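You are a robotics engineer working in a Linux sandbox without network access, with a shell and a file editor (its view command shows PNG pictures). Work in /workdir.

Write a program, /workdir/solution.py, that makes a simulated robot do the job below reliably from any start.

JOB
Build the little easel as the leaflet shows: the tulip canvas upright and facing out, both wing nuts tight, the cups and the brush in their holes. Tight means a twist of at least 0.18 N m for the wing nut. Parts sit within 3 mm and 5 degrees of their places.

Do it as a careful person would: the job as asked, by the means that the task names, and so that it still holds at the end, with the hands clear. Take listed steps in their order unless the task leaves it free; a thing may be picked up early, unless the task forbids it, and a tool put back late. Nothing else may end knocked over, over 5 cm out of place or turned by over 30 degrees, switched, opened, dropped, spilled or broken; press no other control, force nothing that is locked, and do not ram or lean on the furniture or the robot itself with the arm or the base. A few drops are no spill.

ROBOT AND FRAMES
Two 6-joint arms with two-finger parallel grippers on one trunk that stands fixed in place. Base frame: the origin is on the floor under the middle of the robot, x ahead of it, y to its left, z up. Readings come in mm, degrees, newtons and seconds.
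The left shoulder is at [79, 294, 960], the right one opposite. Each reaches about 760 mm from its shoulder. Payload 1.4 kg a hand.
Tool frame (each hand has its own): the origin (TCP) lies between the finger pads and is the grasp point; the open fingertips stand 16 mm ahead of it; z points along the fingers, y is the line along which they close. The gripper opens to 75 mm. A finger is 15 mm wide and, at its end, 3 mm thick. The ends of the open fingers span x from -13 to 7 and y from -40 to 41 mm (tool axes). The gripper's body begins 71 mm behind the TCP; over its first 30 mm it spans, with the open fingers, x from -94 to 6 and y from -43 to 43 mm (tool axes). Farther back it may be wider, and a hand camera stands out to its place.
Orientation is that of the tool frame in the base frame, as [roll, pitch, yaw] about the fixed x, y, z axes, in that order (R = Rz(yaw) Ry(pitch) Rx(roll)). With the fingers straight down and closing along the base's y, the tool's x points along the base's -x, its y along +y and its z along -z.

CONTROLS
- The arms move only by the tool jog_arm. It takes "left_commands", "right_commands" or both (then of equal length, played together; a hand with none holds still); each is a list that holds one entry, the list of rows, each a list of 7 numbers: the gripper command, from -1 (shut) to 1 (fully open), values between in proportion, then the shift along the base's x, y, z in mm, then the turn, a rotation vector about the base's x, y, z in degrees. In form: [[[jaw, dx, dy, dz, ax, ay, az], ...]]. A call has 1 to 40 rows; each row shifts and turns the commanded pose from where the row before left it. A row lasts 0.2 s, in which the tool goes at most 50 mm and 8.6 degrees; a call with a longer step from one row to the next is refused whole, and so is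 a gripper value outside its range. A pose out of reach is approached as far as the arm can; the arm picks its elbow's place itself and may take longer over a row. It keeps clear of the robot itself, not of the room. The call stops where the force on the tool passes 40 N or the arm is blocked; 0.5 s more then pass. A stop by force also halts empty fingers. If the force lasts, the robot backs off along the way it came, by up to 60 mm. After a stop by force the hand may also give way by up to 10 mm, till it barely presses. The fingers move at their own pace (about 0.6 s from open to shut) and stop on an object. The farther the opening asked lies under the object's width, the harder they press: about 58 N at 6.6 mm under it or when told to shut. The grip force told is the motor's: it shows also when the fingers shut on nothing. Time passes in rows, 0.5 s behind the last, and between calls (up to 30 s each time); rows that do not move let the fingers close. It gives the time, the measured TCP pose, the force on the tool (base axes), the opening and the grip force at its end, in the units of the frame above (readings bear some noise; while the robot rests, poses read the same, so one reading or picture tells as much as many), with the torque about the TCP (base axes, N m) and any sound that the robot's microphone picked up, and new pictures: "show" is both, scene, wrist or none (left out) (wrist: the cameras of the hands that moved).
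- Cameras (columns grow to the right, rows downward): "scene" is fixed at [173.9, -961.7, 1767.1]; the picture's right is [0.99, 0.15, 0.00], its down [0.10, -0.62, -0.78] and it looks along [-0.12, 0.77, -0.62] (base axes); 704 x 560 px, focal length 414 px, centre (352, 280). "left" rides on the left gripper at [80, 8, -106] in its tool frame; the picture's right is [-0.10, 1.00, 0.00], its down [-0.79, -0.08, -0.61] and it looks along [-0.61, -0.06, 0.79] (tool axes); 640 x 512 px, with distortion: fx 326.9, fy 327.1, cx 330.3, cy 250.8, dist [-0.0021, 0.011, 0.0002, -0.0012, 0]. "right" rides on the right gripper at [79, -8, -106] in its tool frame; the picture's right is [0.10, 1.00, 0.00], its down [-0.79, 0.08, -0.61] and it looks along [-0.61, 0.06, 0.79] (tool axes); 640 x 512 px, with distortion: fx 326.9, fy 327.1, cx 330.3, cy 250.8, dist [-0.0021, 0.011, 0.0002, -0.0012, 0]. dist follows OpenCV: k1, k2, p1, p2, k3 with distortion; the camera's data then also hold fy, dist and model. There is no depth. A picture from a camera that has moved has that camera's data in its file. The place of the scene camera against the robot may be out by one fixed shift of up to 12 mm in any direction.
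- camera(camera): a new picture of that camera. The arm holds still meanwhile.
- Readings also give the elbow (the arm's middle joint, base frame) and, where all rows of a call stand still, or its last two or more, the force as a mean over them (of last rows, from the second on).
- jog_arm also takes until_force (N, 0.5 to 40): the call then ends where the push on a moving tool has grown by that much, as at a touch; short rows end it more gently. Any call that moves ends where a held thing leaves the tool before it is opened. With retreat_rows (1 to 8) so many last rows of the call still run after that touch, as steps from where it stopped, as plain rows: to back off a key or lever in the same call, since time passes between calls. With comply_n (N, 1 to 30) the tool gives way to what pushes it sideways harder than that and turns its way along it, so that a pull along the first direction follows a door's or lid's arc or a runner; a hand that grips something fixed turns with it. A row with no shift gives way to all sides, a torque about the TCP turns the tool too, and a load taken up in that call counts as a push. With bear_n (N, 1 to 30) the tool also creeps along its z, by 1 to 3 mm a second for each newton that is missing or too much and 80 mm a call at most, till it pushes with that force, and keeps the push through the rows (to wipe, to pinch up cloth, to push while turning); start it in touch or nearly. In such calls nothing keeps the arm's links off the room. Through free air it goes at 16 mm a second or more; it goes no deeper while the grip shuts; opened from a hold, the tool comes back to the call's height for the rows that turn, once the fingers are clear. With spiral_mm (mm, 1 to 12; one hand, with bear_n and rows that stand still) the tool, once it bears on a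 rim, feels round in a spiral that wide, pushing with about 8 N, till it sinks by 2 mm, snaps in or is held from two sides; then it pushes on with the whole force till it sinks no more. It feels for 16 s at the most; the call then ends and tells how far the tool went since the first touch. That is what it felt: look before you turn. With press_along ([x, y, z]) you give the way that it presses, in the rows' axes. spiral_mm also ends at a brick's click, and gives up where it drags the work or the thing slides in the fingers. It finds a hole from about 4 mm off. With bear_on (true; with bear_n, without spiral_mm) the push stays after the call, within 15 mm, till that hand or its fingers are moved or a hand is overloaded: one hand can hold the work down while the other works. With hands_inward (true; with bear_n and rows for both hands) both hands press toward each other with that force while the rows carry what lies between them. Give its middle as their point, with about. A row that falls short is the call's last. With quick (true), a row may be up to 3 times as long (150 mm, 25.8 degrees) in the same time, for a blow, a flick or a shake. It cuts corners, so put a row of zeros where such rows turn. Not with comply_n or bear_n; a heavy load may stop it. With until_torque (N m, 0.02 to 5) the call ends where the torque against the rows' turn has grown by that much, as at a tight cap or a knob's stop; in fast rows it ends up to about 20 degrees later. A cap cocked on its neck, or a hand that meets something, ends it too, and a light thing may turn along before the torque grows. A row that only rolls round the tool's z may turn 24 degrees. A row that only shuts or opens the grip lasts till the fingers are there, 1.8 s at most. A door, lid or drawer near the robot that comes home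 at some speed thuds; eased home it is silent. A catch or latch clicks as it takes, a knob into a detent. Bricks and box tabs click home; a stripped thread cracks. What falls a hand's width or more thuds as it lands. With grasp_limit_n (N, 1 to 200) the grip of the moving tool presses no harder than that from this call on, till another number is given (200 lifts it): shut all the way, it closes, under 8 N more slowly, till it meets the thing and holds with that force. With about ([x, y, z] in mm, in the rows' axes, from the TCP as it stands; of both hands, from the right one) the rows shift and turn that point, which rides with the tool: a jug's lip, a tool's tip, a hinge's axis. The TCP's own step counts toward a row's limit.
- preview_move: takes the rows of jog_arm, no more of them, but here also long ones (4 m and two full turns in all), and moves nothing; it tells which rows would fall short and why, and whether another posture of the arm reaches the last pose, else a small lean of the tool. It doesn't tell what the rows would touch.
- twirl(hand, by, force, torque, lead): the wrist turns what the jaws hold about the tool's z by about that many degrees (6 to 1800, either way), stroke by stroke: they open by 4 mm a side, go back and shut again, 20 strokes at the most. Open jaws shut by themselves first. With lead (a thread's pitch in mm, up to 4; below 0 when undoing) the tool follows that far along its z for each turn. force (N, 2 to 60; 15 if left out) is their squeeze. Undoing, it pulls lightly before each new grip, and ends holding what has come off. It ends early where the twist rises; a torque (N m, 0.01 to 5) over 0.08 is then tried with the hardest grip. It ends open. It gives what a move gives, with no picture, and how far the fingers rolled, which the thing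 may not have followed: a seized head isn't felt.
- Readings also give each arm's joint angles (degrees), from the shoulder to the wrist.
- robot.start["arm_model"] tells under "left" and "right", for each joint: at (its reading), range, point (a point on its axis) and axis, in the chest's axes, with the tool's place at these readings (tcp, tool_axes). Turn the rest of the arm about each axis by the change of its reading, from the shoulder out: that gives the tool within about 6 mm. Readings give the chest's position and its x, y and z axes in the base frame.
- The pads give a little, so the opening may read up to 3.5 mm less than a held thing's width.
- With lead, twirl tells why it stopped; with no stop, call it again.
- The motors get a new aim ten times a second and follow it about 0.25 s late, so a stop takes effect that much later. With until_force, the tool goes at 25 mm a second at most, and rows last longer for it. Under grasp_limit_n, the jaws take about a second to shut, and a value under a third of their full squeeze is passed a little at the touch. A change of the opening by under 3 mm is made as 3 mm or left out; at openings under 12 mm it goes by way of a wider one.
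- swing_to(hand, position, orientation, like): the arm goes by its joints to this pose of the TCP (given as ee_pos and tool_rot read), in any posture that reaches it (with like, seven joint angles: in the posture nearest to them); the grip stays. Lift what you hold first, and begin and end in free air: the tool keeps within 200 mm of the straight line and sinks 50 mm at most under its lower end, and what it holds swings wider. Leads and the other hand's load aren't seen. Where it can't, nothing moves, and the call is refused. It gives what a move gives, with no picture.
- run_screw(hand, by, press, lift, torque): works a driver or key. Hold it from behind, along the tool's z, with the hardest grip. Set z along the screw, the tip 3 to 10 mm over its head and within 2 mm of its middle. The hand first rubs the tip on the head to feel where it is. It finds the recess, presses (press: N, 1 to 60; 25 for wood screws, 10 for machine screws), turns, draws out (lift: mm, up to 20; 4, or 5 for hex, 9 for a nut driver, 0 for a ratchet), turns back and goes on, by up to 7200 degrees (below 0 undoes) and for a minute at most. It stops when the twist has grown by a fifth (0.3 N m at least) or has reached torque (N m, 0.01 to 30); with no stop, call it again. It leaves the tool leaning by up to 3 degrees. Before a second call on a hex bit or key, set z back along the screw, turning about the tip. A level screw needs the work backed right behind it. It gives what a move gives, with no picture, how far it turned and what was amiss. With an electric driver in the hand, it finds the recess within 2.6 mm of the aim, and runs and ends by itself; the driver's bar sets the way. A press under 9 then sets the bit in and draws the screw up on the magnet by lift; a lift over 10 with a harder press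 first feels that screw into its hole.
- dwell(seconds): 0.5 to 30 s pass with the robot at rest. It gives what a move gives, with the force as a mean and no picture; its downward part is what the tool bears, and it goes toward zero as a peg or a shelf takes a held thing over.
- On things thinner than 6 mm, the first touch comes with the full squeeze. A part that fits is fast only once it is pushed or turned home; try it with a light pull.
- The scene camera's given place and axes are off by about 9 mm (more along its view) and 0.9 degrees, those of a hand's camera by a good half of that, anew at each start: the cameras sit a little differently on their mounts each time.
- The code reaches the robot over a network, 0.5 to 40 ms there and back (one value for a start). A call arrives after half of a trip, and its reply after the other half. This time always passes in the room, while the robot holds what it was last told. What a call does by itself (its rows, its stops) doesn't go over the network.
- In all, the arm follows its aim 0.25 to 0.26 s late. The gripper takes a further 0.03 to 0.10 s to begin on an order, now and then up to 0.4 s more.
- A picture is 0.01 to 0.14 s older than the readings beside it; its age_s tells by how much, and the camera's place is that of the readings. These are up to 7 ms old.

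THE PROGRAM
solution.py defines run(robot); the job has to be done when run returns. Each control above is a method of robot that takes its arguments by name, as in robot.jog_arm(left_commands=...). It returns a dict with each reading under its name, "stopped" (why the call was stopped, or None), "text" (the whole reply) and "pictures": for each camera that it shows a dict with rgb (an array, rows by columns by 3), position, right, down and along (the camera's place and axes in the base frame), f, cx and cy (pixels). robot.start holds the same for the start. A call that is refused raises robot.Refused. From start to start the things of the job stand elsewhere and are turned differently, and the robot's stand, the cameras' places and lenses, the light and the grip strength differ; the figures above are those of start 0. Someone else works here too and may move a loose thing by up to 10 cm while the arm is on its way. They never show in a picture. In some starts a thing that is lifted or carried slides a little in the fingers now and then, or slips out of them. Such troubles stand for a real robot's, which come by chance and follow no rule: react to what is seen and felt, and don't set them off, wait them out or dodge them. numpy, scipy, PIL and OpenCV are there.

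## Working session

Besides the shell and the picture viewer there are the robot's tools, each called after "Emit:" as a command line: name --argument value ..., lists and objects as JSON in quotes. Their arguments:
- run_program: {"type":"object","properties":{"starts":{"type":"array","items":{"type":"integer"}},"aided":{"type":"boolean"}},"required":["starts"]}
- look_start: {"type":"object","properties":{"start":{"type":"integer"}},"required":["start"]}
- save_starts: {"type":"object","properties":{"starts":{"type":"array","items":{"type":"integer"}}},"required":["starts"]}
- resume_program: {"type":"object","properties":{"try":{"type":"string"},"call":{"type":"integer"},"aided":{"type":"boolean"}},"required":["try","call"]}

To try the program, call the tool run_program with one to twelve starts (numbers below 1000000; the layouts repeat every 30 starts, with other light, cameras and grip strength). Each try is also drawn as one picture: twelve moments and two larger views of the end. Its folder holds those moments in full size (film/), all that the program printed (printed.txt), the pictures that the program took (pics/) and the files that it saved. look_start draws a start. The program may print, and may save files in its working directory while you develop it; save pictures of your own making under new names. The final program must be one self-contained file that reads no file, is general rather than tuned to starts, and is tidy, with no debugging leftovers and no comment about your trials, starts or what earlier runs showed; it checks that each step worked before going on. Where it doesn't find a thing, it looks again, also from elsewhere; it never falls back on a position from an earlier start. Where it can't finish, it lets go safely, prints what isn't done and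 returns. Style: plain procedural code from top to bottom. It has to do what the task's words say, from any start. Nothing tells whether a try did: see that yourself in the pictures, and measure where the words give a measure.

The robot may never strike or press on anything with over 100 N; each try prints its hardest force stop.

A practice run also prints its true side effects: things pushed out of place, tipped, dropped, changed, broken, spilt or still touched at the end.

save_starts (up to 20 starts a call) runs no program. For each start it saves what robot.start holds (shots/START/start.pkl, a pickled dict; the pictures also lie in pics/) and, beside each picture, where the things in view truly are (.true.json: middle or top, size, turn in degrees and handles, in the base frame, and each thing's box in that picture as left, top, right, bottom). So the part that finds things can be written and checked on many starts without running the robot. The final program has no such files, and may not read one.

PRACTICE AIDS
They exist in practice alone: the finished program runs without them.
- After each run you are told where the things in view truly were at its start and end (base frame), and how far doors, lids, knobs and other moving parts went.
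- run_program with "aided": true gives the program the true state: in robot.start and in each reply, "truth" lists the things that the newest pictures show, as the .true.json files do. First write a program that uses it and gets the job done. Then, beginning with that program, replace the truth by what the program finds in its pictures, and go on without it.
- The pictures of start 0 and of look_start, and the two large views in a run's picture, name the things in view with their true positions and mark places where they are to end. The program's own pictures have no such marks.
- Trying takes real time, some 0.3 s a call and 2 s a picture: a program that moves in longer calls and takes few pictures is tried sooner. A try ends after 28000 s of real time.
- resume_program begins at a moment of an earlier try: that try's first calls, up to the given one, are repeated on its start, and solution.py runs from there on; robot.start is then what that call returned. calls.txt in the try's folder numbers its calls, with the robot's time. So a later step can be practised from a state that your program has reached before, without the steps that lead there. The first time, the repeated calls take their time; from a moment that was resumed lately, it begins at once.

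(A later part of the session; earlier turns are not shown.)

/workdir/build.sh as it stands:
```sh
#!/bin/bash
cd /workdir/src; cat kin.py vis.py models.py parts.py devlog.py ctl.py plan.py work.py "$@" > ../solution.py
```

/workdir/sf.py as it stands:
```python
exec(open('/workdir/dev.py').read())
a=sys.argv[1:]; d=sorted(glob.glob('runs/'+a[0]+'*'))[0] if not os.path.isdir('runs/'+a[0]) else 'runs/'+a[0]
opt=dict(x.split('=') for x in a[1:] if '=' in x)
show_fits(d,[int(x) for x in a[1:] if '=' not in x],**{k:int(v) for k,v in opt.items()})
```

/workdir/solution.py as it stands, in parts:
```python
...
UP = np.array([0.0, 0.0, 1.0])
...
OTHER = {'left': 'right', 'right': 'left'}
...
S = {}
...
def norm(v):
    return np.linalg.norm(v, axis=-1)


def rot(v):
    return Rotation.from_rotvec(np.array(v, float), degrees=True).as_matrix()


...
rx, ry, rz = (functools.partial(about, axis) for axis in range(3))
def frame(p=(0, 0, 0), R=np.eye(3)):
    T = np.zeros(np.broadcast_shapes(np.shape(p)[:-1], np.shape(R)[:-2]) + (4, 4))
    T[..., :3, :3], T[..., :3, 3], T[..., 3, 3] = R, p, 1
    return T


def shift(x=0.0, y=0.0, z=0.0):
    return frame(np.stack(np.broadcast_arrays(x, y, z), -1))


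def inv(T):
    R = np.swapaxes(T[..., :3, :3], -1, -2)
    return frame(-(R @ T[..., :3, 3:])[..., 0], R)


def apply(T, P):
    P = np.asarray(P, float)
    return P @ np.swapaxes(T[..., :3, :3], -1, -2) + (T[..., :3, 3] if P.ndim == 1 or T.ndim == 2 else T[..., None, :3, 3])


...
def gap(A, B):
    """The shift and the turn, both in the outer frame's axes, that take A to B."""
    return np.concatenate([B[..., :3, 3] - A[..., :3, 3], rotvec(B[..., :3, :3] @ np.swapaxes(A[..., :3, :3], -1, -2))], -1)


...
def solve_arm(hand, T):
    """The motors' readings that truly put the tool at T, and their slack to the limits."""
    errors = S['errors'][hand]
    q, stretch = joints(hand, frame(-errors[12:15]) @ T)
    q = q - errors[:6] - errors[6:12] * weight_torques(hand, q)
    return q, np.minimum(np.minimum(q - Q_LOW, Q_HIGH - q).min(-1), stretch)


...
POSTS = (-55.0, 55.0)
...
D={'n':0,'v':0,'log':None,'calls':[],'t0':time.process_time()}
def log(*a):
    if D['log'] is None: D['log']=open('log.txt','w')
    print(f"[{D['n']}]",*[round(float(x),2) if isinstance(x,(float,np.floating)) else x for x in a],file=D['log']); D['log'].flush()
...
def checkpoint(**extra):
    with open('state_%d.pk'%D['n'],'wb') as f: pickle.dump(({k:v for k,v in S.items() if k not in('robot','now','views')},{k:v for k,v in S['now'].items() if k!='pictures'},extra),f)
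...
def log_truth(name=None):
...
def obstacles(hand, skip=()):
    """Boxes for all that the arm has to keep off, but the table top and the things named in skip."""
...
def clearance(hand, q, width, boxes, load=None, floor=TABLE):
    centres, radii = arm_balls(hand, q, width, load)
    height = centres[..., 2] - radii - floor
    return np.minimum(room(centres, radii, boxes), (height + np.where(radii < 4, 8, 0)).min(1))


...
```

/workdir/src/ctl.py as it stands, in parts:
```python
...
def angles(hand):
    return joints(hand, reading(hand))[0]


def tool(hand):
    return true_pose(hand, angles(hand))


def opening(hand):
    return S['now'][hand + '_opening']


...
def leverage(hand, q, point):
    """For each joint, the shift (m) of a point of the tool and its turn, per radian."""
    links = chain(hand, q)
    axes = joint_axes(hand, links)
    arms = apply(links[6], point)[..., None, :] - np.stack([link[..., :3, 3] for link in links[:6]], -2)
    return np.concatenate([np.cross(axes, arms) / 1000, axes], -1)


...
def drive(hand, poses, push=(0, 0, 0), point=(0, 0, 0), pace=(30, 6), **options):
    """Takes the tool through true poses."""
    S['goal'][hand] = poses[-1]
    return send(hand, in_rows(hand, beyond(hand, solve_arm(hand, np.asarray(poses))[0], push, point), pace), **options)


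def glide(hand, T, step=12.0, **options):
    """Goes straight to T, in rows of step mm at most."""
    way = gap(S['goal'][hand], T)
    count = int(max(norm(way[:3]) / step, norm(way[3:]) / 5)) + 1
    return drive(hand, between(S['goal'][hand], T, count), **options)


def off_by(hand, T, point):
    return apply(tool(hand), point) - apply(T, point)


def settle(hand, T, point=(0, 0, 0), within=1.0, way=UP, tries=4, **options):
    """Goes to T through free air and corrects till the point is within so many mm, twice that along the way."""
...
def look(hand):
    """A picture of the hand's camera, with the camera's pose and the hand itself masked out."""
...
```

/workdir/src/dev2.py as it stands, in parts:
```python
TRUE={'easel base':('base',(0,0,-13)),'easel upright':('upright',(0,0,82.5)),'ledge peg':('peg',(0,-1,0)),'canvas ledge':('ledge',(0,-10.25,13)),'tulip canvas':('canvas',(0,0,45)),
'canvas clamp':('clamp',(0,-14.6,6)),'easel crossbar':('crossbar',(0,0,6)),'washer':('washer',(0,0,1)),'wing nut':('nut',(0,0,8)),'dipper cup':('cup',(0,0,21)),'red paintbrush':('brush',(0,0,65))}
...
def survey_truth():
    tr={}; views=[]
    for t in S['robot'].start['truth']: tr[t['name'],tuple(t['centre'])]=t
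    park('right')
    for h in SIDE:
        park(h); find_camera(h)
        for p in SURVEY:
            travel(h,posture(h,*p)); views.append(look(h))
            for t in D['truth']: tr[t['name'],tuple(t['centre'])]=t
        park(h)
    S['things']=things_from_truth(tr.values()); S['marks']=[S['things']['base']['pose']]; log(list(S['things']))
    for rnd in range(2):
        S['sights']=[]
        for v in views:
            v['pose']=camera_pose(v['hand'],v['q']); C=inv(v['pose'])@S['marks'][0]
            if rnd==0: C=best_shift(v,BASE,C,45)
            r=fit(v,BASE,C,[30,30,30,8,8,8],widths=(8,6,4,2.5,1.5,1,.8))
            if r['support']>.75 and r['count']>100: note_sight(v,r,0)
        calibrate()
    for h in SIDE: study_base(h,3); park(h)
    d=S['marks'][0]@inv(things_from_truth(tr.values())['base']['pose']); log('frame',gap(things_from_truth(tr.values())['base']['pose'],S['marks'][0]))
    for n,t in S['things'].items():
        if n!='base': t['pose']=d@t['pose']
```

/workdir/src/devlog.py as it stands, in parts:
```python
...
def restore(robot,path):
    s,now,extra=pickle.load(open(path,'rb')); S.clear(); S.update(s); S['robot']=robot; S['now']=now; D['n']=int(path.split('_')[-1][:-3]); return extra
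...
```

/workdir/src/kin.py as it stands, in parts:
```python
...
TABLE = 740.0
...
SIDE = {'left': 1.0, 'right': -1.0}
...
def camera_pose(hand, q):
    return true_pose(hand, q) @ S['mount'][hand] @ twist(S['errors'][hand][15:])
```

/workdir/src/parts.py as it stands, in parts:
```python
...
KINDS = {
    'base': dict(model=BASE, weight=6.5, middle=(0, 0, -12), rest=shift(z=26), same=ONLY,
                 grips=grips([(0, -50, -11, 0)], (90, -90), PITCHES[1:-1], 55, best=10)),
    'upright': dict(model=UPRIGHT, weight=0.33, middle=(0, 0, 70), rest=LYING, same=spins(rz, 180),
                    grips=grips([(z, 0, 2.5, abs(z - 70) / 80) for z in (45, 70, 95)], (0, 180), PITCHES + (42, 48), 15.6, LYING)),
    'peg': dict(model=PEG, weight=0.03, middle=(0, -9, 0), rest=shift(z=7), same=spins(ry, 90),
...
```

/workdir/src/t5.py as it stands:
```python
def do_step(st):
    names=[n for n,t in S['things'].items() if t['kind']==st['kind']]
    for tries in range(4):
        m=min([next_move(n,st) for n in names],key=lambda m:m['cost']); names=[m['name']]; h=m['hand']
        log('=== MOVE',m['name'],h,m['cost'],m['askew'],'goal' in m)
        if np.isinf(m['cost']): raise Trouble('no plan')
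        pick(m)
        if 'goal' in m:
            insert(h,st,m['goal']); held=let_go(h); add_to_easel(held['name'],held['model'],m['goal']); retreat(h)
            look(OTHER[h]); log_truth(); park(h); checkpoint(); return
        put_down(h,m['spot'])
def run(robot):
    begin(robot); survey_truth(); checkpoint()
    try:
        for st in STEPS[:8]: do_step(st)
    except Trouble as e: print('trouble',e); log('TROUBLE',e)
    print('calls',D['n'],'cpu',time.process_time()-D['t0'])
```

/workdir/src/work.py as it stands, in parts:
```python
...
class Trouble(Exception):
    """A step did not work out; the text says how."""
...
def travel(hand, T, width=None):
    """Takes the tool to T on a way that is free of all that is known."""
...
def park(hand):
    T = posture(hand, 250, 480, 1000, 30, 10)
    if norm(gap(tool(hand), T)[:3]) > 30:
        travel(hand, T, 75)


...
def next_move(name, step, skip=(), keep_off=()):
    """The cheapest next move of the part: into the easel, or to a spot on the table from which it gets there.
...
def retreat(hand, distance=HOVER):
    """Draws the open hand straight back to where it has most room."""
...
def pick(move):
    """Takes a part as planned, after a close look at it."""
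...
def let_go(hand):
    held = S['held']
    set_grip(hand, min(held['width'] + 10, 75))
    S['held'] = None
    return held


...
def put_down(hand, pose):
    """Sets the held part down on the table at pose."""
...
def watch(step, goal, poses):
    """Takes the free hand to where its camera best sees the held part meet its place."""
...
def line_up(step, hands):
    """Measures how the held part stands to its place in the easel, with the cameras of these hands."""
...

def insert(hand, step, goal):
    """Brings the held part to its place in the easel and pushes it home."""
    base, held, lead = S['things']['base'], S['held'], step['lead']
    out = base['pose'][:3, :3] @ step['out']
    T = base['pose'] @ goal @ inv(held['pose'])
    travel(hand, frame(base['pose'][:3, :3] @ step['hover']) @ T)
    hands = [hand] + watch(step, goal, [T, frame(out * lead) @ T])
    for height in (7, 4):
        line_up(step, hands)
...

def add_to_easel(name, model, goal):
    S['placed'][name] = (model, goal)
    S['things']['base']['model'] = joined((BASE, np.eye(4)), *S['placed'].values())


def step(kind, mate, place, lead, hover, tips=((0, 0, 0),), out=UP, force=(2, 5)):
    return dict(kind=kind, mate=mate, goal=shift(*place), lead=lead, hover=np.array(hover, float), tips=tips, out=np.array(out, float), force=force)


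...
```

```bash
cd /workdir; python - <<'EOF'
s=open('src/work.py').read()
a=s.index('def insert(hand'); b=s.index('def add_to_easel')
s=s[:a]+'''def ramp(keys):
    """Rows between key rows; the first number of a key tells how many rows lead to it."""
    keys = np.array(keys, float)
    return np.concatenate([keys[:1, 1:]] + [np.linspace(a[1:], b[1:], int(b[0]) + 1)[1:] for a, b in zip(keys, keys[1:])])


def leaning(step, goal, signs):
    """The tool's poses, forces and bearing points that work a part in: it lands leaning, so that one edge dips into the
    hole, slides till that edge meets the hole's wall, and is then set straight."""
    held, W = S['held'], S['things']['base']['pose']
    out = W[:3, :3] @ step['out']
    u, v = signs[0] * W[:3, 0], signs[1] * np.cross(out, W[:3, 0])
    mouth = frame(out * step['lead']) @ W @ goal @ inv(held['pose'])
    tips = apply(held['pose'], np.array(step['tips'], float))
    first = tips[(apply(mouth, tips) @ u).argmax()]
    lean, swing = (5.0, 0.0) if len(tips) == 1 else (3.0, 1.3)
    # rows, lean to u and to v, swing of the far tip, slide along u and v, height, force along u and v, press, way to the middle
    k = ramp([(0, lean, 5, -swing, -2.2, -2.2, 5, 0, 0, 0, 0), (4, lean, 5, -swing, -2.2, -2.2, -1.5, 0, 0, 0, 0),
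              (2, lean, 5, -swing, -2.2, -2.2, -1.5, 0, 0, 1, 0), (6, lean, 5, -swing, 1.2, 1.2, -1.5, 0.7, 0.7, 1, 0),
              (2, lean, 5, -swing, 1.2, 1.2, -3, 0.7, 0.7, 1.2, 0), (5, 0, 5, -swing, 0, 1.2, -4, 0, 0.7, 1.2, 1),
              (5, 0, 5, swing, 0, 1.2, -4, 0, 0.7, 1.2, 1), (5, 0, 0, 0, 0, 0, -5, 0, 0, 1.5, 1),
              (2, 0.7, 0, 0, 0, 0, -5, 0, 0, 1.8, 1), (2, -0.7, -1, 0, 0, 0, -5, 0, 0, 1.8, 1), (2, 0, 0, 0, 0, 0, -5, 0, 0, 1.8, 1)])
    u2, v2, pivot = step['sense'] * u, step['sense'] * v, apply(mouth, first)
    turns = rot(k[:, :3] @ [np.cross(out, u), np.cross(out, v), np.cross(v2, u)])
    poses = frame(pivot + k[:, 3:6] @ [u2, v2, out], turns) @ frame(-pivot) @ mouth
    return poses, k[:, 6:9] @ [u2, v2, -out], first + k[:, 9:] * (tips.mean(0) - first)


def height_of(step, goal):
    """How far the held part's tips still are from home, the farthest of them."""
    held, W = S['held'], S['things']['base']['pose']
    tips = np.array(step['tips'], float)
    return ((apply(inv(W) @ tool(held['hand']) @ held['pose'], tips) - apply(goal, tips)) @ step['out']).max()


def way_in(step, goal, height):
    """The tool's pose with the held part so high over its home."""
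    return S['things']['base']['pose'] @ frame(step['out'] * height) @ goal @ inv(S['held']['pose'])


def enter(step, goal, hands):
    """Works the held part into the mouth of its place."""
    held, lead = S['held'], step['lead']
    hand, out = held['hand'], S['things']['base']['pose'][:3, :3] @ step['out']
    strokes = np.array([leaning(step, goal, signs)[0][[0, 6, 14, 24]] for signs in step['leans']])
    q, slack = solve_arm(hand, strokes)
    free = clearance(hand, q.reshape(-1, 6), opening(hand), obstacles(hand)).reshape(slack.shape)
    ease = np.minimum(slack.min(1), 6) + np.minimum(free.min(1), 3) * 2
    order = [k for k in np.argsort(-ease) if ease[k] > min(ease.max() - 2, 4)]
    log('leans', slack.min(1), free.min(1), order)
    for attempt in range(8):
        settle(hand, way_in(step, goal, lead + 6), apply(held['pose'], np.mean(step['tips'], 0)), 1.5, out, 2)
        line_up(step, hands)
        poses, forces, points = leaning(step, goal, step['leans'][order[attempt % len(order)]])
        settle(hand, poses[0], points[0], 1.0, out, 3)
        drive(hand, poses[1:], forces[1:], points[1:])
        log('entered?', attempt, height_of(step, goal) - lead, off_by(hand, poses[-1], points[-1]))
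        if height_of(step, goal) < lead - 3.2:
            return
        drive(hand, [tool(hand)] * 2)
    raise Trouble('the ' + held['name'] + ' did not go in')


def press_home(step, goal):
    """Pushes the entered part home, harder and with a wiggle where it sticks."""
    held, W = S['held'], S['things']['base']['pose']
    hand, out, tip = held['hand'], W[:3, :3] @ step['out'], apply(held['pose'], np.mean(step['tips'], 0))
    S['goal'][hand] = way_in(step, goal, max(min(height_of(step, goal), step['lead'] - 5), 0))
    glide(hand, way_in(step, goal, -1), 6, push=-out * min(step['force'], default=0) / 2, point=tip)
    log('home?', height_of(step, goal), off_by(hand, way_in(step, goal, 0), tip))
    T = way_in(step, goal, 0)
    turns = rot(np.array([(1, 0), (0, 1), (-1, 0), (0, -1), (0, 0), (0, 0)]) @ [W[:3, 0], np.cross(out, W[:3, 0])] * 0.8)
    for force in step['force']:
        drive(hand, frame(apply(T, tip), turns) @ frame(-apply(T, tip)) @ T, -out * force, tip, (6, 2))
        log('pushed', force, height_of(step, goal), off_by(hand, T, tip), gap(T, tool(hand))[3:], S['now'][hand + '_force'])
        if height_of(step, goal) < 0.8:
            break
    drive(hand, [T] * 2, pace=(6, 2))
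    log('eased', height_of(step, goal), off_by(hand, T, tip))


def bring(step, goal):
    """Takes the held part to just before its place, and the other hand to where it can watch. Gives the hands that see it."""
    hand = S['held']['hand']
    travel(hand, S['things']['base']['pose'] @ frame(step['hover']) @ goal @ inv(S['held']['pose']))
    hands = [hand] + watch(step, goal, [way_in(step, goal, 0), way_in(step, goal, step['lead'])])
    line_up(step, hands)
    return hands


'''+s[b:]
a=s.index('def step(kind')
s=s[:a]+'''def step(kind, mate, place, lead, hover, tips=((0, 0, 0),), out=UP, force=(2.5, 5, 10), sense=1, leans=((1, 1), (1, -1), (-1, -1), (-1, 1))):
    return dict(kind=kind, mate=mate, goal=shift(*place), lead=lead, hover=np.array(hover, float), tips=tips, out=np.array(out, float),
                force=force, sense=sense, leans=leans)


ENDS = [(x, 0, 0) for x in POSTS]
STEPS = ([step('upright', 'base', (x, 35, 0), 18, (0, 0, 48), [(0, 0, -18)]) for x in POSTS[::-1]]
         + [step('peg', 'upright', (x, 27.2, 22), 20, (0, -42, 18), [(0, 20, 0)], (0, -1, 0), (1.5, 3)) for x in POSTS]
         + [step('ledge', 'upright', (0, 35, 29), 131, (0, 0, 178), ENDS, sense=-1),
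            step('canvas', 'ledge', (0, 16.3, 42), 13, (0, -22, 42), ENDS, leans=((1, -1), (-1, -1))),
            step('clamp', 'upright', (0, 35, 132), 28, (0, 0, 75), ENDS, sense=-1),
            step('crossbar', 'upright', (0, 35, 160), 23, (0, 0, 48), ENDS, sense=-1)]
         + [step('washer', 'upright', (x, 35, 175), 8, (0, 0, 33), force=(), sense=-1) for x in POSTS]
         + [step('nut', 'upright', (x, 35, 174), 9, (0, 0, 34), sense=-1) for x in POSTS]
         + [step('cup', 'base', (x, -50, -16), 16, (0, 0, 45)) for x in (-45, 45)] + [step('brush', 'base', (103, -48, -16), 16, (0, 0, 45))])
'''
open('src/work.py','w').write(s)
s=open('src/ctl.py').read()
s=s.replace("    arms = apply(links[6], point)[..., None, :] - np.stack","    at = (links[6][..., :3, :3] * np.asarray(point, float)[..., None, :]).sum(-1) + links[6][..., :3, 3]\n    arms = at[..., None, :] - np.stack")
open('src/ctl.py','w').write(s)
s=open('src/dev2.py').read()
a=s.index('def do_step')
s=s[:a]+'''def refresh(name):
    h='left' if S['things'][name]['pose'][1,3]>0 else 'right'; tr=S['robot'].camera(camera='scene')['truth']+S['robot'].camera(camera=h)['truth']; D['n']+=2
    kind=S['things'][name]['kind']; best=None
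    for t in tr:
        if t['name'] in TRUE and TRUE[t['name']][0]==kind:
            P=S['d']@shift(*t['centre'])@rz(t['yaw'])@(ry(90) if kind=='upright' else np.eye(4))@inv(frame(TRUE[t['name']][1]))
            if P[2,3]<765 and all(norm(P[:3,3]-o['pose'][:3,3])>12 for n,o in S['things'].items() if n!=name and o['kind']==kind): best=P
    log('refresh',name,best is not None)
    if best is not None: S['things'][name]['pose']=best
def do_step(st,place=None):
    names=[n for n,t in S['things'].items() if t['kind']==st['kind']]
    for tries in range(5):
        m=min([next_move(n,st) for n in names],key=lambda m:m['cost']); names=[m['name']]; h=m['hand']
        log('=== MOVE',m['name'],h,m['cost'],m['askew'],'goal' in m)
        if np.isinf(m['cost']): raise Trouble('no plan')
        try: pick(m)
        except Trouble as e: log('TROUBLE',e); refresh(m['name']); continue
        if 'goal' in m:
            hands=bring(st,m['goal']); checkpoint(goal=m['goal'],hands=hands)
            if place: return place(st,m['goal'],hands)
            return finish(st,m['goal'],hands)
        put_down(h,m['spot'])
    raise Trouble('gave up')
def finish(st,goal,hands):
    h=hands[0]; enter(st,goal,hands); press_home(st,goal); held=let_go(h); add_to_easel(held['name'],held['model'],goal); retreat(h)
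    look(OTHER[h]); log_truth(held['name']); park(h); checkpoint()
'''
s=s.replace("    for n,t in S['things'].items():\n        if n!='base'","    S['d']=d\n    for n,t in S['things'].items():\n        if n!='base'")
open('src/dev2.py','w').write(s)
EOF
sed -i 's/STEPS\[:8\]/STEPS[:10]/' src/t5.py; ./build.sh dev2.py t5.py; python -c "import ast;ast.parse(open('solution.py').read())"; grep -n "log('WARN\|note_lag" solution.py
```

```text
Traceback (most recent call last):
  File "<stdin>", line 116, in <module>
ValueError: substring not found
```

Emit:
run_program --starts '[63,75,74]' --aided true

```text
start 63: the program crashed; ended at 98 s after 62 calls; force stops 0; side effects: hframe post0 is still touched; picture: runs/018_start63/film.png
truly, at the start (base frame, mm): easel base middle [443.0, -30.0, 753.0], turned -92.0 degrees; canvas ledge middle [437.0, -279.0, 753.0], turned 79.0 degrees; tulip canvas middle [525.0, 210.0, 790.0], turned -90.0 degrees; canvas clamp middle [593.0, 126.0, 746.0], turned 76.0 degrees; easel crossbar middle [580.0, -169.0, 746.0], turned -71.0 degrees; red paintbrush middle [515.0, -230.0, 809.0], turned -90.0 degrees; easel upright middle [347.0, 257.0, 748.0], turned 94.0 degrees; ledge peg middle [445.0, 149.0, 747.0], turned -40.0 degrees; washer middle [515.0, -285.0, 757.0], turned -90.0 degrees; dipper cup middle [279.0, -216.0, 761.0], turned 87.0 degrees; easel upright middle [249.0, 245.0, 748.0], turned 89.0 degrees; ledge peg middle [596.0, -57.0, 747.0], turned -142.0 degrees; washer middle [515.0, -330.0, 757.0], turned -90.0 degrees; dipper cup middle [350.0, -314.0, 761.0], turned 113.0 degrees; wing nut middle [275.0, -273.0, 748.0], turned 11.0 degrees; wing nut middle [323.0, 77.0, 748.0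], turned -180.0 degrees
truly, at the end (base frame, mm): easel base middle [443.0, -30.0, 753.0], turned -92.0 degrees; canvas ledge middle [437.0, -279.0, 753.0], turned 79.0 degrees; tulip canvas middle [525.0, 210.0, 790.0], turned -90.0 degrees; canvas clamp middle [593.0, 126.0, 746.0], turned 76.0 degrees; easel crossbar middle [580.0, -169.0, 746.0], turned -71.0 degrees; red paintbrush middle [515.0, -230.0, 809.0], turned -90.0 degrees; easel upright middle [345.0, 257.0, 790.0], turned 9.0 degrees; ledge peg middle [445.0, 149.0, 747.0], turned -40.0 degrees; washer middle [515.0, -285.0, 757.0], turned -90.0 degrees; dipper cup middle [279.0, -216.0, 761.0], turned 87.0 degrees; easel upright middle [249.0, 245.0, 748.0], turned 89.0 degrees; washer middle [515.0, -330.0, 757.0], turned -90.0 degrees; dipper cup middle [350.0, -314.0, 761.0], turned 113.0 degrees
Traceback (most recent call last):
  File "solution.py", line 1461, in run
    for st in STEPS[:10]: do_step(st)
                          ~~~~~~~^^^^
  File "solution.py", line 1455, in do_step
    insert(h,st,m['goal']); held=let_go(h); add_to_easel(held['name'],held['model'],m['goal']); retreat(h)
    ^^^^^^
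NameError: name 'insert' is not defined

start 75: the program crashed; ended at 100 s after 63 calls; force stops 0; side effects: hframe post0 is still touched; picture: runs/018_start75/film.png
truly, at the start (base frame, mm): easel base middle [440.0, 120.0, 753.0], turned -90.0 degrees; canvas ledge middle [438.0, -138.0, 753.0], turned -96.0 degrees; tulip canvas middle [525.0, 360.0, 790.0], turned -90.0 degrees; canvas clamp middle [437.0, 377.0, 746.0], turned 87.0 degrees; easel crossbar middle [278.0, -228.0, 746.0], turned -152.0 degrees; red paintbrush middle [515.0, -80.0, 809.0], turned -90.0 degrees; easel upright middle [354.0, 381.0, 748.0], turned 94.0 degrees; ledge peg middle [288.0, 31.0, 747.0], turned 47.0 degrees; washer middle [515.0, -135.0, 757.0], turned -90.0 degrees; dipper cup middle [271.0, -116.0, 761.0], turned -108.0 degrees; easel upright middle [252.0, 355.0, 748.0], turned 73.0 degrees; ledge peg middle [569.0, 63.0, 747.0], turned 107.0 degrees; washer middle [515.0, -180.0, 757.0], turned -90.0 degrees; dipper cup middle [601.0, -222.0, 761.0], turned 170.0 degrees; wing nut middle [267.0, 120.0, 748.0], turned 157.0 degrees; wing nut middle [368.0, -312.0, 748.0], turned 39.0 degrees
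truly, at the end (base frame, mm): easel base middle [440.0, 120.0, 753.0], turned -90.0 degrees; canvas ledge middle [438.0, -138.0, 753.0], turned -96.0 degrees; tulip canvas middle [525.0, 360.0, 790.0], turned -90.0 degrees; canvas clamp middle [437.0, 377.0, 746.0], turned 87.0 degrees; easel crossbar middle [278.0, -228.0, 746.0], turned -152.0 degrees; easel upright middle [352.0, 381.0, 792.0], turned 88.0 degrees; dipper cup middle [271.0, -116.0, 761.0], turned -108.0 degrees; easel upright middle [252.0, 355.0, 748.0], turned 73.0 degrees; washer middle [515.0, -180.0, 757.0], turned -90.0 degrees; dipper cup middle [601.0, -222.0, 761.0], turned 170.0 degrees; wing nut middle [368.0, -312.0, 748.0], turned 39.0 degrees; leaflet middle [749.0, 174.0, 873.0], turned -93.0 degrees
Traceback (most recent call last):
  File "solution.py", line 1461, in run
    for st in STEPS[:10]: do_step(st)
                          ~~~~~~~^^^^
  File "solution.py", line 1455, in do_step
    insert(h,st,m['goal']); held=let_go(h); add_to_easel(held['name'],held['model'],m['goal']); retreat(h)
    ^^^^^^
NameError: name 'insert' is not defined

start 74: the program crashed; ended at 93 s after 63 calls; force stops 0; side effects: hframe post1 is still touched; picture: runs/018_start74/film.png
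truly, at the start (base frame, mm): easel base middle [451.0, -48.0, 753.0], turned -90.0 degrees; canvas ledge middle [453.0, -332.0, 753.0], turned -90.0 degrees; tulip canvas middle [525.0, 210.0, 790.0], turned -90.0 degrees; canvas clamp middle [445.0, 211.0, 746.0], turned -93.0 degrees; easel crossbar middle [315.0, -281.0, 746.0], turned -85.0 degrees; red paintbrush middle [515.0, -230.0, 809.0], turned -90.0 degrees; easel upright middle [365.0, 224.0, 748.0], turned 94.0 degrees; ledge peg middle [605.0, 94.0, 747.0], turned -128.0 degrees; washer middle [505.0, -286.0, 757.0], turned -97.0 degrees; dipper cup middle [324.0, -128.0, 761.0], turned 56.0 degrees; easel upright middle [269.0, 270.0, 748.0], turned 89.0 degrees; ledge peg middle [224.0, -39.0, 747.0], turned -155.0 degrees; washer middle [515.0, -330.0, 757.0], turned -90.0 degrees; dipper cup middle [431.0, -471.0, 761.0], turned 26.0 degrees; wing nut middle [241.0, 104.0, 748.0], turned 29.0 degrees; wing nut middle [297.0, -16.0, 748.0], turned -62.0 degrees
truly, at the end (base frame, mm): easel base middle [451.0, -48.0, 753.0], turned -90.0 degrees; canvas ledge middle [453.0, -332.0, 753.0], turned -90.0 degrees; tulip canvas middle [525.0, 210.0, 790.0], turned -90.0 degrees; canvas clamp middle [445.0, 211.0, 746.0], turned -93.0 degrees; easel crossbar middle [315.0, -281.0, 746.0], turned -85.0 degrees; red paintbrush middle [515.0, -230.0, 809.0], turned -90.0 degrees; easel upright middle [365.0, 224.0, 748.0], turned 94.0 degrees; washer middle [505.0, -286.0, 757.0], turned -97.0 degrees; dipper cup middle [324.0, -128.0, 761.0], turned 56.0 degrees; easel upright middle [267.0, 269.0, 790.0], turned 168.0 degrees; ledge peg middle [224.0, -39.0, 747.0], turned -155.0 degrees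; washer middle [515.0, -330.0, 757.0], turned -90.0 degrees; dipper cup middle [431.0, -471.0, 761.0], turned 26.0 degrees
Traceback (most recent call last):
  File "solution.py", line 1461, in run
    for st in STEPS[:10]: do_step(st)
                          ~~~~~~~^^^^
  File "solution.py", line 1455, in do_step
    insert(h,st,m['goal']); held=let_go(h); add_to_easel(held['name'],held['model'],m['goal']); retreat(h)
    ^^^^^^
NameError: name 'insert' is not defined
```

```bash
cd /workdir; python - <<'EOF'
s=open('src/dev2.py').read()
s=s+'''def refresh(name):
    h='left' if S['things'][name]['pose'][1,3]>0 else 'right'; tr=S['robot'].camera(camera='scene')['truth']; look(h); tr=tr+D['truth']; D['n']+=1
    kind=S['things'][name]['kind']; best=None
    for t in tr:
        if t['name'] in TRUE and TRUE[t['name']][0]==kind:
            P=S['d']@shift(*t['centre'])@rz(t['yaw'])@(ry(90) if kind=='upright' else np.eye(4))@inv(frame(TRUE[t['name']][1]))
            if P[2,3]<765 and all(norm(P[:3,3]-o['pose'][:3,3])>12 for n,o in S['things'].items() if n!=name and o['kind']==kind): best=P
    log('refresh',name,best is not None)
    if best is not None: S['things'][name]['pose']=best
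def do_step(st,place=None):
    names=[n for n,t in S['things'].items() if t['kind']==st['kind']]
    for tries in range(5):
        m=min([next_move(n,st) for n in names],key=lambda m:m['cost']); names=[m['name']]; h=m['hand']
        log('=== MOVE',m['name'],h,m['cost'],m['askew'],'goal' in m)
        if np.isinf(m['cost']): raise Trouble('no plan')
        try: pick(m)
        except Trouble as e: log('TROUBLE',e); refresh(m['name']); continue
        if 'goal' in m:
            hands=bring(st,m['goal']); checkpoint(goal=m['goal'],hands=hands)
            if place: return place(st,m['goal'],hands)
            return finish(st,m['goal'],hands)
        put_down(h,m['spot'])
    raise Trouble('gave up')
def finish(st,goal,hands):
    h=hands[0]; enter(st,goal,hands); press_home(st,goal); held=let_go(h); add_to_easel(held['name'],held['model'],goal); retreat(h)
    look(OTHER[h]); log_truth(held['name']); park(h); checkpoint()
'''
s=s.replace("    for n,t in S['things'].items():\n        if n!='base'","    S['d']=d\n    for n,t in S['things'].items():\n        if n!='base'")
open('src/dev2.py','w').write(s)
s=open('src/t5.py').read(); open('src/t5.py','w').write(s[s.index('def run'):])
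EOF
cat > lint.py <<'EOF'
import ast,builtins,sys,symtable
src=open('/workdir/solution.py').read(); top=symtable.symtable(src,'s','exec')
names={s.get_name() for s in top.get_symbols() if s.is_assigned() or s.is_imported() or s.is_namespace()}|set(dir(builtins)); used=set()
def walk(t):
    for s in t.get_symbols():
        if s.is_global() and s.is_referenced():
            used.add(s.get_name())
            if s.get_name() not in names: print('UNDEFINED',s.get_name(),'in',t.get_name())
    for c in t.get_children(): walk(c)
walk(top)
defs=[n.name for n in ast.parse(src).body if isinstance(n,ast.FunctionDef)]
for d in set(defs):
    if defs.count(d)>1: print('TWICE',d)
if len(sys.argv)>1: print('unused',sorted(names-used-set(dir(builtins))))
exec(compile(src,'solution.py','exec'),{})
EOF
echo 'cd ..; python lint.py' >> build.sh; ./build.sh dev2.py t5.py; cat src/t5.py
```

```text
def run(robot):
    begin(robot); survey_truth(); checkpoint()
    try:
        for st in STEPS[:10]: do_step(st)
    except Trouble as e: print('trouble',e); log('TROUBLE',e)
    print('calls',D['n'],'cpu',time.process_time()-D['t0'])
```

Emit:
run_program --starts '[63,75]' --aided true

```text
start 63: the program ran to its end; ended at 188 s after 113 calls; force stops 0; side effects: none; picture: runs/019_start63/film.png
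truly, at the start (base frame, mm): easel base middle [443.0, -30.0, 753.0], turned -92.0 degrees; canvas ledge middle [437.0, -279.0, 753.0], turned 79.0 degrees; tulip canvas middle [525.0, 210.0, 790.0], turned -90.0 degrees; canvas clamp middle [593.0, 126.0, 746.0], turned 76.0 degrees; easel crossbar middle [580.0, -169.0, 746.0], turned -71.0 degrees; red paintbrush middle [515.0, -230.0, 809.0], turned -90.0 degrees; easel upright middle [347.0, 257.0, 748.0], turned 94.0 degrees; ledge peg middle [445.0, 149.0, 747.0], turned -40.0 degrees; washer middle [515.0, -285.0, 757.0], turned -90.0 degrees; dipper cup middle [279.0, -216.0, 761.0], turned 87.0 degrees; easel upright middle [249.0, 245.0, 748.0], turned 89.0 degrees; ledge peg middle [596.0, -57.0, 747.0], turned -142.0 degrees; washer middle [515.0, -330.0, 757.0], turned -90.0 degrees; dipper cup middle [350.0, -314.0, 761.0], turned 113.0 degrees; wing nut middle [275.0, -273.0, 748.0], turned 11.0 degrees; wing nut middle [323.0, 77.0, 748.0], turned -180.0 degrees
truly, at the end (base frame, mm): easel base middle [443.0, -29.0, 753.0], turned -92.0 degrees; canvas ledge middle [437.0, -279.0, 753.0], turned 79.0 degrees; tulip canvas middle [525.0, 210.0, 790.0], turned -90.0 degrees; canvas clamp middle [593.0, 126.0, 746.0], turned 76.0 degrees; easel crossbar middle [580.0, -169.0, 746.0], turned -71.0 degrees; red paintbrush middle [515.0, -230.0, 809.0], turned -90.0 degrees; easel upright middle [476.0, -85.0, 848.0], turned 88.0 degrees; ledge peg middle [445.0, 149.0, 747.0], turned -40.0 degrees; dipper cup middle [279.0, -216.0, 761.0], turned 87.0 degrees; easel upright middle [247.0, 245.0, 748.0], turned 90.0 degrees; ledge peg middle [596.0, -57.0, 747.0], turned -142.0 degrees;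 dipper cup middle [350.0, -314.0, 761.0], turned 113.0 degrees; wing nut middle [275.0, -273.0, 748.0], turned 11.0 degrees; wing nut middle [323.0, 77.0, 748.0], turned -180.0 degrees; leaflet middle [754.0, 34.0, 873.0], turned -91.0 degrees
trouble no free way for the left arm
calls 113 cpu 6.901434842

start 75: the program ran to its end; ended at 222 s after 136 calls; force stops 0; side effects: hframe peg0 is still touched; picture: runs/019_start75/film.png
truly, at the start (base frame, mm): easel base middle [440.0, 120.0, 753.0], turned -90.0 degrees; canvas ledge middle [438.0, -138.0, 753.0], turned -96.0 degrees; tulip canvas middle [525.0, 360.0, 790.0], turned -90.0 degrees; canvas clamp middle [437.0, 377.0, 746.0], turned 87.0 degrees; easel crossbar middle [278.0, -228.0, 746.0], turned -152.0 degrees; red paintbrush middle [515.0, -80.0, 809.0], turned -90.0 degrees; easel upright middle [354.0, 381.0, 748.0], turned 94.0 degrees; ledge peg middle [288.0, 31.0, 747.0], turned 47.0 degrees; washer middle [515.0, -135.0, 757.0], turned -90.0 degrees; dipper cup middle [271.0, -116.0, 761.0], turned -108.0 degrees; easel upright middle [252.0, 355.0, 748.0], turned 73.0 degrees; ledge peg middle [569.0, 63.0, 747.0], turned 107.0 degrees; washer middle [515.0, -180.0, 757.0], turned -90.0 degrees; dipper cup middle [601.0, -222.0, 761.0], turned 170.0 degrees; wing nut middle [267.0, 120.0, 748.0], turned 157.0 degrees; wing nut middle [368.0, -312.0, 748.0], turned 39.0 degrees
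truly, at the end (base frame, mm): easel base middle [440.0, 120.0, 753.0], turned -90.0 degrees; canvas ledge middle [438.0, -138.0, 753.0], turned -96.0 degrees; tulip canvas middle [525.0, 360.0, 790.0], turned -90.0 degrees; canvas clamp middle [437.0, 377.0, 746.0], turned 87.0 degrees; easel crossbar middle [278.0, -228.0, 746.0], turned -152.0 degrees; red paintbrush middle [515.0, -80.0, 809.0], turned -90.0 degrees; easel upright middle [475.0, 65.0, 848.0], turned 91.0 degrees; ledge peg middle [400.0, -379.0, 788.0], turned -165.0 degrees; dipper cup middle [271.0, -116.0, 761.0], turned -108.0 degrees; easel upright middle [475.0, 175.0, 848.0], turned 90.0 degrees; ledge peg middle [569.0, 63.0, 747.0], turned 107.0 degrees; dipper cup middle [601.0, -222.0, 761.0], turned 170.0 degrees; wing nut middle [368.0, -312.0, 748.0], turned 39.0 degrees
trouble no free way for the right arm
calls 136 cpu 8.480507621000001
```

```bash
cd /workdir; for r in 63 75; do grep -v "fit \|calibrate\|mount\|settle\|line_up" runs/019_start$r/log.txt | cut -c1-200 | tail -n +3; done
```

```text
[54] === MOVE upright 1 left 1.38 0.0 True
[56] TROUBLE the upright 1 is not where it was
[58] refresh upright 1 True
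[58] === MOVE upright 1 left 1.47 0.0 True
[65] gripped upright 1 15.0 50.9 [-0.02  0.28  0.95]
[70] watch 50 [0.57 0.85] [ 413.83 -158.21  928.27]
[72] leans [31.63 36.41 32.01 27.41] [37.6  38.34 25.71 24.96] [np.int64(0), np.int64(1), np.int64(2), np.int64(3)]
[78] entered? 0 -12.59 [-0.22  1.87 -7.59]
[79] home? -0.24 [ 0.37  1.57 -0.24]
[80] pushed 2.5 -0.56 [-1.14  0.68 -0.56] [-0.26  0.21 -0.23] [-2.3, 0.5, 2.8]
[81] eased 0.29 [-0.75 -0.04  0.29]
[84]   TRUTH easel upright [54.81 34.93 82.  ] yaw -180.0 tilt 0 [748.0, 949.0]
[85] === MOVE upright 2 left 1.78 0.0 True
[93] gripped upright 2 15.0 51.5 [-0.05 -0.33  0.41]
[94] !! left stopped in row 4 (left hand): the held thing left the tool; the commanded pose is now the measured one []
[97] watch 49 [0.6  0.79] [431.55 -57.29 928.27]
[99] leans [24.69 27.73 22.31 19.49] [ 8.68 18.78 17.41  9.01] [np.int64(0), np.int64(1), np.int64(2), np.int64(3)]
[107] entered? 0 -18.5 [ -6.53   6.4  -13.5 ]
[108] home? -8.29 [-3.11  4.84 -8.29]
[109] pushed 2.5 -16.92 [-10.53   8.77 -16.92] [2.45 2.43 0.47] [0.2, -0.3, -0.7]
[110] eased -6.77 [-1.5   2.16 -6.77]
[113]   TRUTH easel upright [54.81 34.93 82.  ] yaw -180.0 tilt 0 [748.0, 949.0]
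[113] TROUBLE no free way for the left arm
[54] === MOVE upright 1 left 1.46 0.0 True
[61] gripped upright 1 15.1 60.2 [-0.02 -1.   -0.18]
[66] watch 53 [0.54 0.77] [454.11 -19.81 931.14]
[68] leans [22.53 25.05 19.44 17.19] [38.08 38.03 26.63 26.68] [np.int64(0), np.int64(1), np.int64(2), np.int64(3)]
[74] entered? 0 -11.28 [ 0.22  1.59 -6.28]
[75] home? -0.36 [-0.28  0.26 -0.36]
[76] pushed 2.5 -0.34 [-0.45  0.11 -0.34] [-0.18  0.1   0.05] [1.0, 0.4, 1.7]
[77] eased 1.16 [-0.27  0.    1.16]
[80]   TRUTH easel upright [55. 35. 82.] yaw -179.0 tilt 0 [748.0, 949.0]
[81] === MOVE upright 2 left 1.59 0.0 True
[90] gripped upright 2 15.1 60.0 [ 0.45 -0.2  -0.32]
[94] watch 50 [0.58 0.78] [437.72  90.68 929.12]
[96] leans [16.15 15.39  5.76  6.62] [22.49 32.5  31.44 22.78] [np.int64(0), np.int64(1), np.int64(3), np.int64(2)]
[103] entered? 0 -13.29 [ 0.14  3.09 -8.29]
[104] home? 0.45 [1.41 2.2  0.45]
[105] pushed 2.5 -0.15 [ 0.21  1.12 -0.15] [0.21 0.16 0.13] [2.0, 0.8, 3.5]
[106] eased 0.36 [0.25 0.69 0.36]
[109]   TRUTH easel upright [55. 35. 82.] yaw -179.0 tilt 0 [748.0, 949.0]
[109]   TRUTH easel upright [-55.  35.  82.] yaw -180.0 tilt 0 [748.0, 949.0]
[110] === MOVE peg 1 right 7.95 0.0 False
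[118] gripped peg 1 13.0 59.9 [0.91 0.74 0.59]
[127] === MOVE peg 1 right 3.59 0.0 True
[134] gripped peg 1 12.7 59.5 [-0.23 -0.48  1.29]
[136] TROUBLE no free way for the right arm
```

```bash
cd /workdir; grep "^\[\(5[4-9]\|6[0-9]\|7[0-9]\|9[0-9]\)\]" runs/019_start63/log.txt | cut -c1-200 | grep -v calibr; python sf.py 019_start63 56 60 89 95 crop=0 cols=2
```

```text
[54] frame [-6.38 -1.38  0.    0.    0.   -0.02]
[54] === MOVE upright 1 left 1.38 0.0 True
[56]   fit upright 1 n 218 sup 0.04 [-1.64  1.62 -0.04  0.   -0.   -0.88]
[56] TROUBLE the upright 1 is not where it was
[58] refresh upright 1 True
[58] === MOVE upright 1 left 1.47 0.0 True
[60]   fit upright 1 n 216 sup 0.89 [-1.1   2.44 -1.64 -0.11  0.   -0.71]
[62]   settle [0.5  0.39 1.3 ]
[64]   settle [ 0.19 -0.2   1.63] [0.09 0.48 0.84]
[65] gripped upright 1 15.0 50.9 [-0.02  0.28  0.95]
[67]   fit held upright 1 n 157 sup 0.91 [-1.11  0.03  2.31 -0.24 -0.57 -0.12]
[70] watch 50 [0.57 0.85] [ 413.83 -158.21  928.27]
[71]   fit mate n 41 sup 0.98 [ 0.21 -0.16  0.26 -0.14 -0.06  0.15]
[71]   fit upright 1 n 171 sup 0.81 [-0.27 -0.14 -0.11  0.07 -0.08  0.65]
[72]   fit mate n 233 sup 0.99 [ 0.7  -0.51 -0.67 -0.07  0.08  0.02]
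[72]   fit upright 1 n 265 sup 0.7 [-1.25  0.18  1.31  0.26  1.42 -1.13]
[72] line_up 2 [-1.65  0.27  0.53  0.06  0.94 -0.27] [0.39 0.33 0.38 0.21 0.41 0.5 ]
[72] leans [31.63 36.41 32.01 27.41] [37.6  38.34 25.71 24.96] [np.int64(0), np.int64(1), np.int64(2), np.int64(3)]
[74]   settle [0.97 0.65 1.97] [ 0.68 -0.72  1.61]
[75]   fit mate n 71 sup 0.99 [ 0.39 -0.01 -0.6  -0.19 -0.15  0.12]
[75]   fit upright 1 n 171 sup 0.79 [ 1.02 -0.52  0.22 -0.02 -0.44  1.02]
[76]   fit mate n 217 sup 0.99 [ 0.71 -0.48 -0.63 -0.02  0.1  -0.01]
[76]   fit upright 1 n 263 sup 0.74 [ 0.86 -0.54  0.35 -0.02 -0.08 -0.81]
[76] line_up 2 [ 0.83 -0.49  0.32 -0.09 -0.18  0.09] [0.33 0.26 0.29 0.2  0.41 0.51]
[77]   settle [0.37 0.02 0.31]
[78] entered? 0 -12.59 [-0.22  1.87 -7.59]
[79] home? -0.24 [ 0.37  1.57 -0.24]
[90]   settle [ 0.04 -0.71  0.26]
[92]   settle [-1.15 -0.05 -0.07] [-1.25 -0.34 -0.08]
[93] gripped upright 2 15.0 51.5 [-0.05 -0.33  0.41]
[94] !! left stopped in row 4 (left hand): the held thing left the tool; the commanded pose is now the measured one []
[95]   fit held upright 2 n 148 sup 0.35 [-2.83  0.58  0.21 -0.12 -9.42 -0.01]
[97] watch 49 [0.6  0.79] [431.55 -57.29 928.27]
[98]   fit mate n 79 sup 1.0 [-0.04 -0.28 -1.43  0.03 -0.05 -0.13]
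[98]   fit upright 2 n 163 sup 0.39 [ -2.12  -2.68  -1.49  -0.3  -10.12   0.34]
[99]   fit mate n 188 sup 0.99 [ 0.57 -0.13 -0.04 -0.08  0.07  0.08]
[99]   fit upright 2 n 260 sup 0.11 [ 3.15  1.63 -2.16  0.79 -1.41  0.48]
[99] line_up 0 [0. 0. 0. 0. 0. 0.] [2.5 1.5 2.5 1.5 3.  1.5]
[99] leans [24.69 27.73 22.31 19.49] [ 8.68 18.78 17.41  9.01] [np.int64(0), np.int64(1), np.int64(2), np.int64(3)]Traceback (most recent call last):
  File "/workdir/sf.py", line 4, in <module>
    show_fits(d,[int(x) for x in a[1:] if '=' not in x],**{k:int(v) for k,v in opt.items()})
    ~~~~~~~~~^^^^^^^^^^^^^^^^^^^^^^^^^^^^^^^^^^^^^^^^^^^^^^^^^^^^^^^^^^^^^^^^^^^^^^^^^^^^^^^
  File "<string>", line 68, in show_fits
KeyError: 89
```

```bash
cd /workdir; python sf.py 019_start63 56 60 95 98 crop=0 cols=2
```

```text
(no output)
```

View /workdir/tmp/a.png

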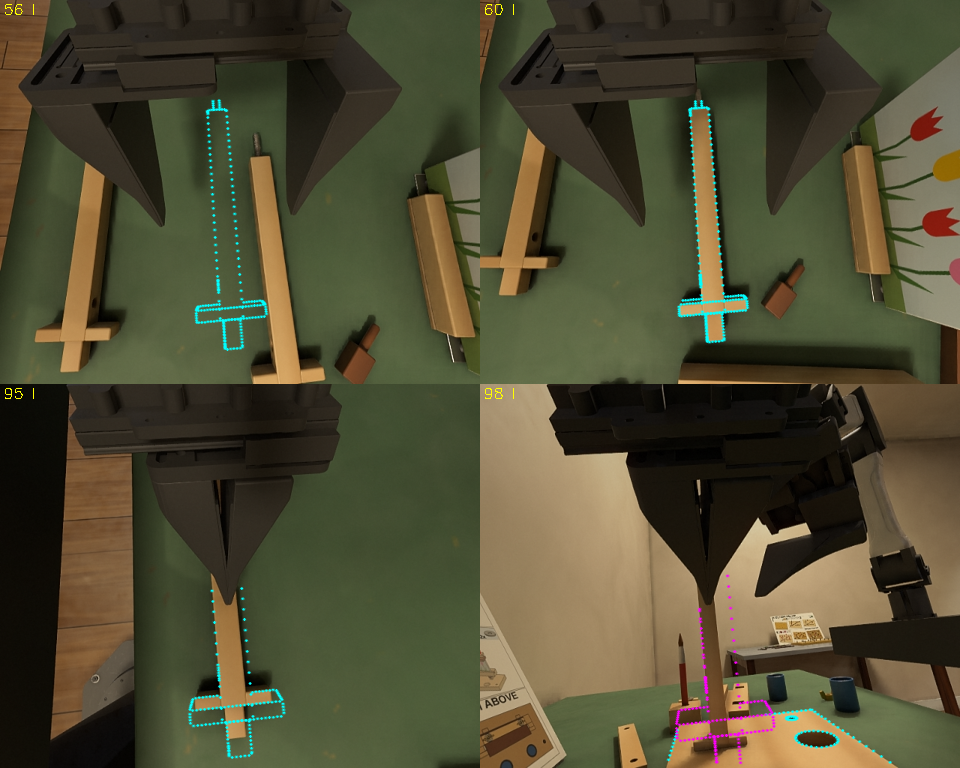

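```bash
cd /workdir; cat tmp/w3.py; cat > fake.py <<'EOF'
# offline kinematic stand-in, for planner tests
import sys,os,glob,time,pickle,json
os.chdir('/workdir')
FILES=['kin','vis','models','parts','devlog','ctl','plan','find','work','job','dev2']
for f in FILES:
    if os.path.exists(f'src/{f}.py'): exec(compile(open(f'src/{f}.py').read(),f'src/{f}.py','exec'))
VERB=[0]
def log(*a):
    if VERB[0]: print(*[round(float(x),2) if isinstance(x,(float,np.floating)) else x for x in a])
def log_call(*a): D['n']+=1
def log_fit(*a): pass
def log_truth(*a): pass
def checkpoint(**k): pass
class Fake:
    def __init__(s,now): s.now=dict(now,stopped=None,text=''); s.start=s.now; s.width=0
    def jog_arm(s,**kw):
        s.now=dict(s.now)
        for h in SIDE:
            if h+'_commands' not in kw: continue
            T=S['aim'][h].copy()
            for r in kw[h+'_commands'][0]:
                assert norm(np.array(r[1:4]))<=50 and norm(np.array(r[4:]))<=8.6,r
                T=frame(T[:3,3]+r[1:4],rot(r[4:])@T[:3,:3]); s.now['time']+=.2
            s.now[h+'_ee_pos']=T[:3,3].tolist(); s.now[h+'_tool_rot']=Rotation.from_matrix(T[:3,:3]).as_euler('xyz',degrees=True).tolist()
            s.now[h+'_opening']=max((r[0]+1)*37.5,s.width if r[0]==-1 else 0); s.now['time']+=.5
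        return s.now
def look(hand):
    D['v']+=1; q=angles(hand); return dict(S['blank'][hand],hand=hand,q=q,opening=opening(hand),pose=camera_pose(hand,q),n=0)
def sight(view,name,*a,**k):
    S['robot'].width=KINDS[S['things'][name]['kind']]['grips'][0]['width']-.7; return dict(support=1,count=200,pose=S['things'][name]['pose'])
def sight_held(view,*a,**k): return dict(support=1,count=200,pose=S['held']['pose'])
def line_up(step,hands): D['v']+=len(hands); return 2
def resume(path):
    e=restore(None,path); S['robot']=Fake(S['now']); S['now']=S['robot'].now; return e
EOF
cat > tmp/r1.py <<'EOF'
exec(open('/workdir/fake.py').read())
VERB[0]=1; resume('runs/019_start75/state_110.pk')
_route=route
def route(hand,start,goal,width,boxes,load=None):
    p=_route(hand,start,goal,width,boxes,load)
    if p is None:
        print('FAIL',start,goal,clearance(hand,np.array([start,goal]),width,boxes,load,TABLE+35),clearance(hand,np.array([start,goal]),width,boxes,load))
    return p
for st in STEPS[2:]: do_step(st)
EOF
ls runs/019_start75/state*; python tmp/r1.py 2>&1 | grep -v "settle\|pushed\|eased\|home?" | tail -30
```

```text
exec(open('dev.py').read())
for f in ('work','dev2'): exec(compile(open(f'src/{f}.py').read(),f'src/{f}.py','exec'))
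import time
def layout(k):
    T={}
    for f in glob.glob(f'/workdir/shots/{k}/pics/*.true.json'):
        for t in json.load(open(f))['things']: T[(t['name'],tuple(t['centre']))]=t
    for d in glob.glob('runs/012_start*'):
        if int(d.split('start')[1])%30==k:
            T={}
            for v in loadall(d+'/views.pk'):
                for t in v['truth']: T[(t['name'],tuple(t['centre']))]=t
    S.clear(); S.update(errors={h:ARM_USUAL.copy() for h in SIDE},mount={h:mount(h) for h in SIDE},placed={},held=None,sights=[])
    S['now']={}
    for h in SIDE:
        P=posture(h,250,480,1000,30,10); S['now'].update({h+'_ee_pos':P[:3,3],h+'_tool_rot':Rotation.from_matrix(P[:3,:3]).as_euler('xyz',degrees=True),h+'_opening':75})
    S['things']=things_from_truth(T.values())
def descr(kind,i):
    G=KINDS[kind]['grips'][i]['pose']; L=KINDS[kind]['rest']@G
    return '%s p%d y%d'%(apply(L,PAD[:3,3]).round(0).astype(int).tolist(),round(np.degrees(np.arcsin(L[2,0]*-1))),round(wrap(yaw_of(L)+180)))

def idx(kind,g): return [i for i,x in enumerate(KINDS[kind]['grips']) if x is g][0]
if __name__=='__main__':
  for k in map(int,sys.argv[1:]):
    layout(k); print('layout',k)
    for st in STEPS:
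        kind=st['kind']; t0=time.time()
        names=[n for n,t in S['things'].items() if t['kind']==kind]
        for tries in range(4):
            m=min([next_move(n,st) for n in names],key=lambda m:m['cost']); P=S['things'][m['name']]['pose']
            print(' ',m['name'],P[:2,3].round(0),round(m['cost'],1),m['hand'],descr(kind,idx(kind,m['grip'])),m['askew'],'spot' in m and m['spot'][:2,3].round(0),round(time.time()-t0,1))
            if 'goal' in m or np.isinf(m['cost']): break
            S['things'][m['name']]['pose']=m['spot']; names=[m['name']]
        S['things'].pop(m['name']); add_to_easel(m['name'],KINDS[kind]['model'],st['goal'])
runs/019_start75/state_110.pk
runs/019_start75/state_54.pk
runs/019_start75/state_68.pk
runs/019_start75/state_81.pk
runs/019_start75/state_96.pk
=== MOVE peg 1 right 7.95 0.0 False
gripped peg 1 13.1 0.2 [-0.02 -0.04 -0.01]
=== MOVE peg 1 right 3.59 0.0 True
gripped peg 1 13.1 0.2 [-0.04 -0.   -0.01]
FAIL [  5.44  24.77 127.08  16.85 138.05  78.58] [ 62.37  60.87  58.39  30.83 131.66  53.98] [ 6.01 19.91] [40.   20.67]
Traceback (most recent call last):
  File "/workdir/tmp/r1.py", line 9, in <module>
    for st in STEPS[2:]: do_step(st)
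                         ~~~~~~~^^^^
  File "src/dev2.py", line 58, in do_step
    hands=bring(st,m['goal']); checkpoint(goal=m['goal'],hands=hands)
  File "src/work.py", line 486, in bring
    travel(hand, S['things']['base']['pose'] @ frame(step['hover']) @ goal @ inv(S['held']['pose']))
    ~~~~~~^^^^^^^^^^^^^^^^^^^^^^^^^^^^^^^^^^^^^^^^^^^^^^^^^^^^^^^^^^^^^^^^^^^^^^^^^^^^^^^^^^^^^^^^^^
  File "src/work.py", line 23, in travel
    raise Trouble('no free way for the ' + hand + ' arm')
Trouble: no free way for the right arm
```

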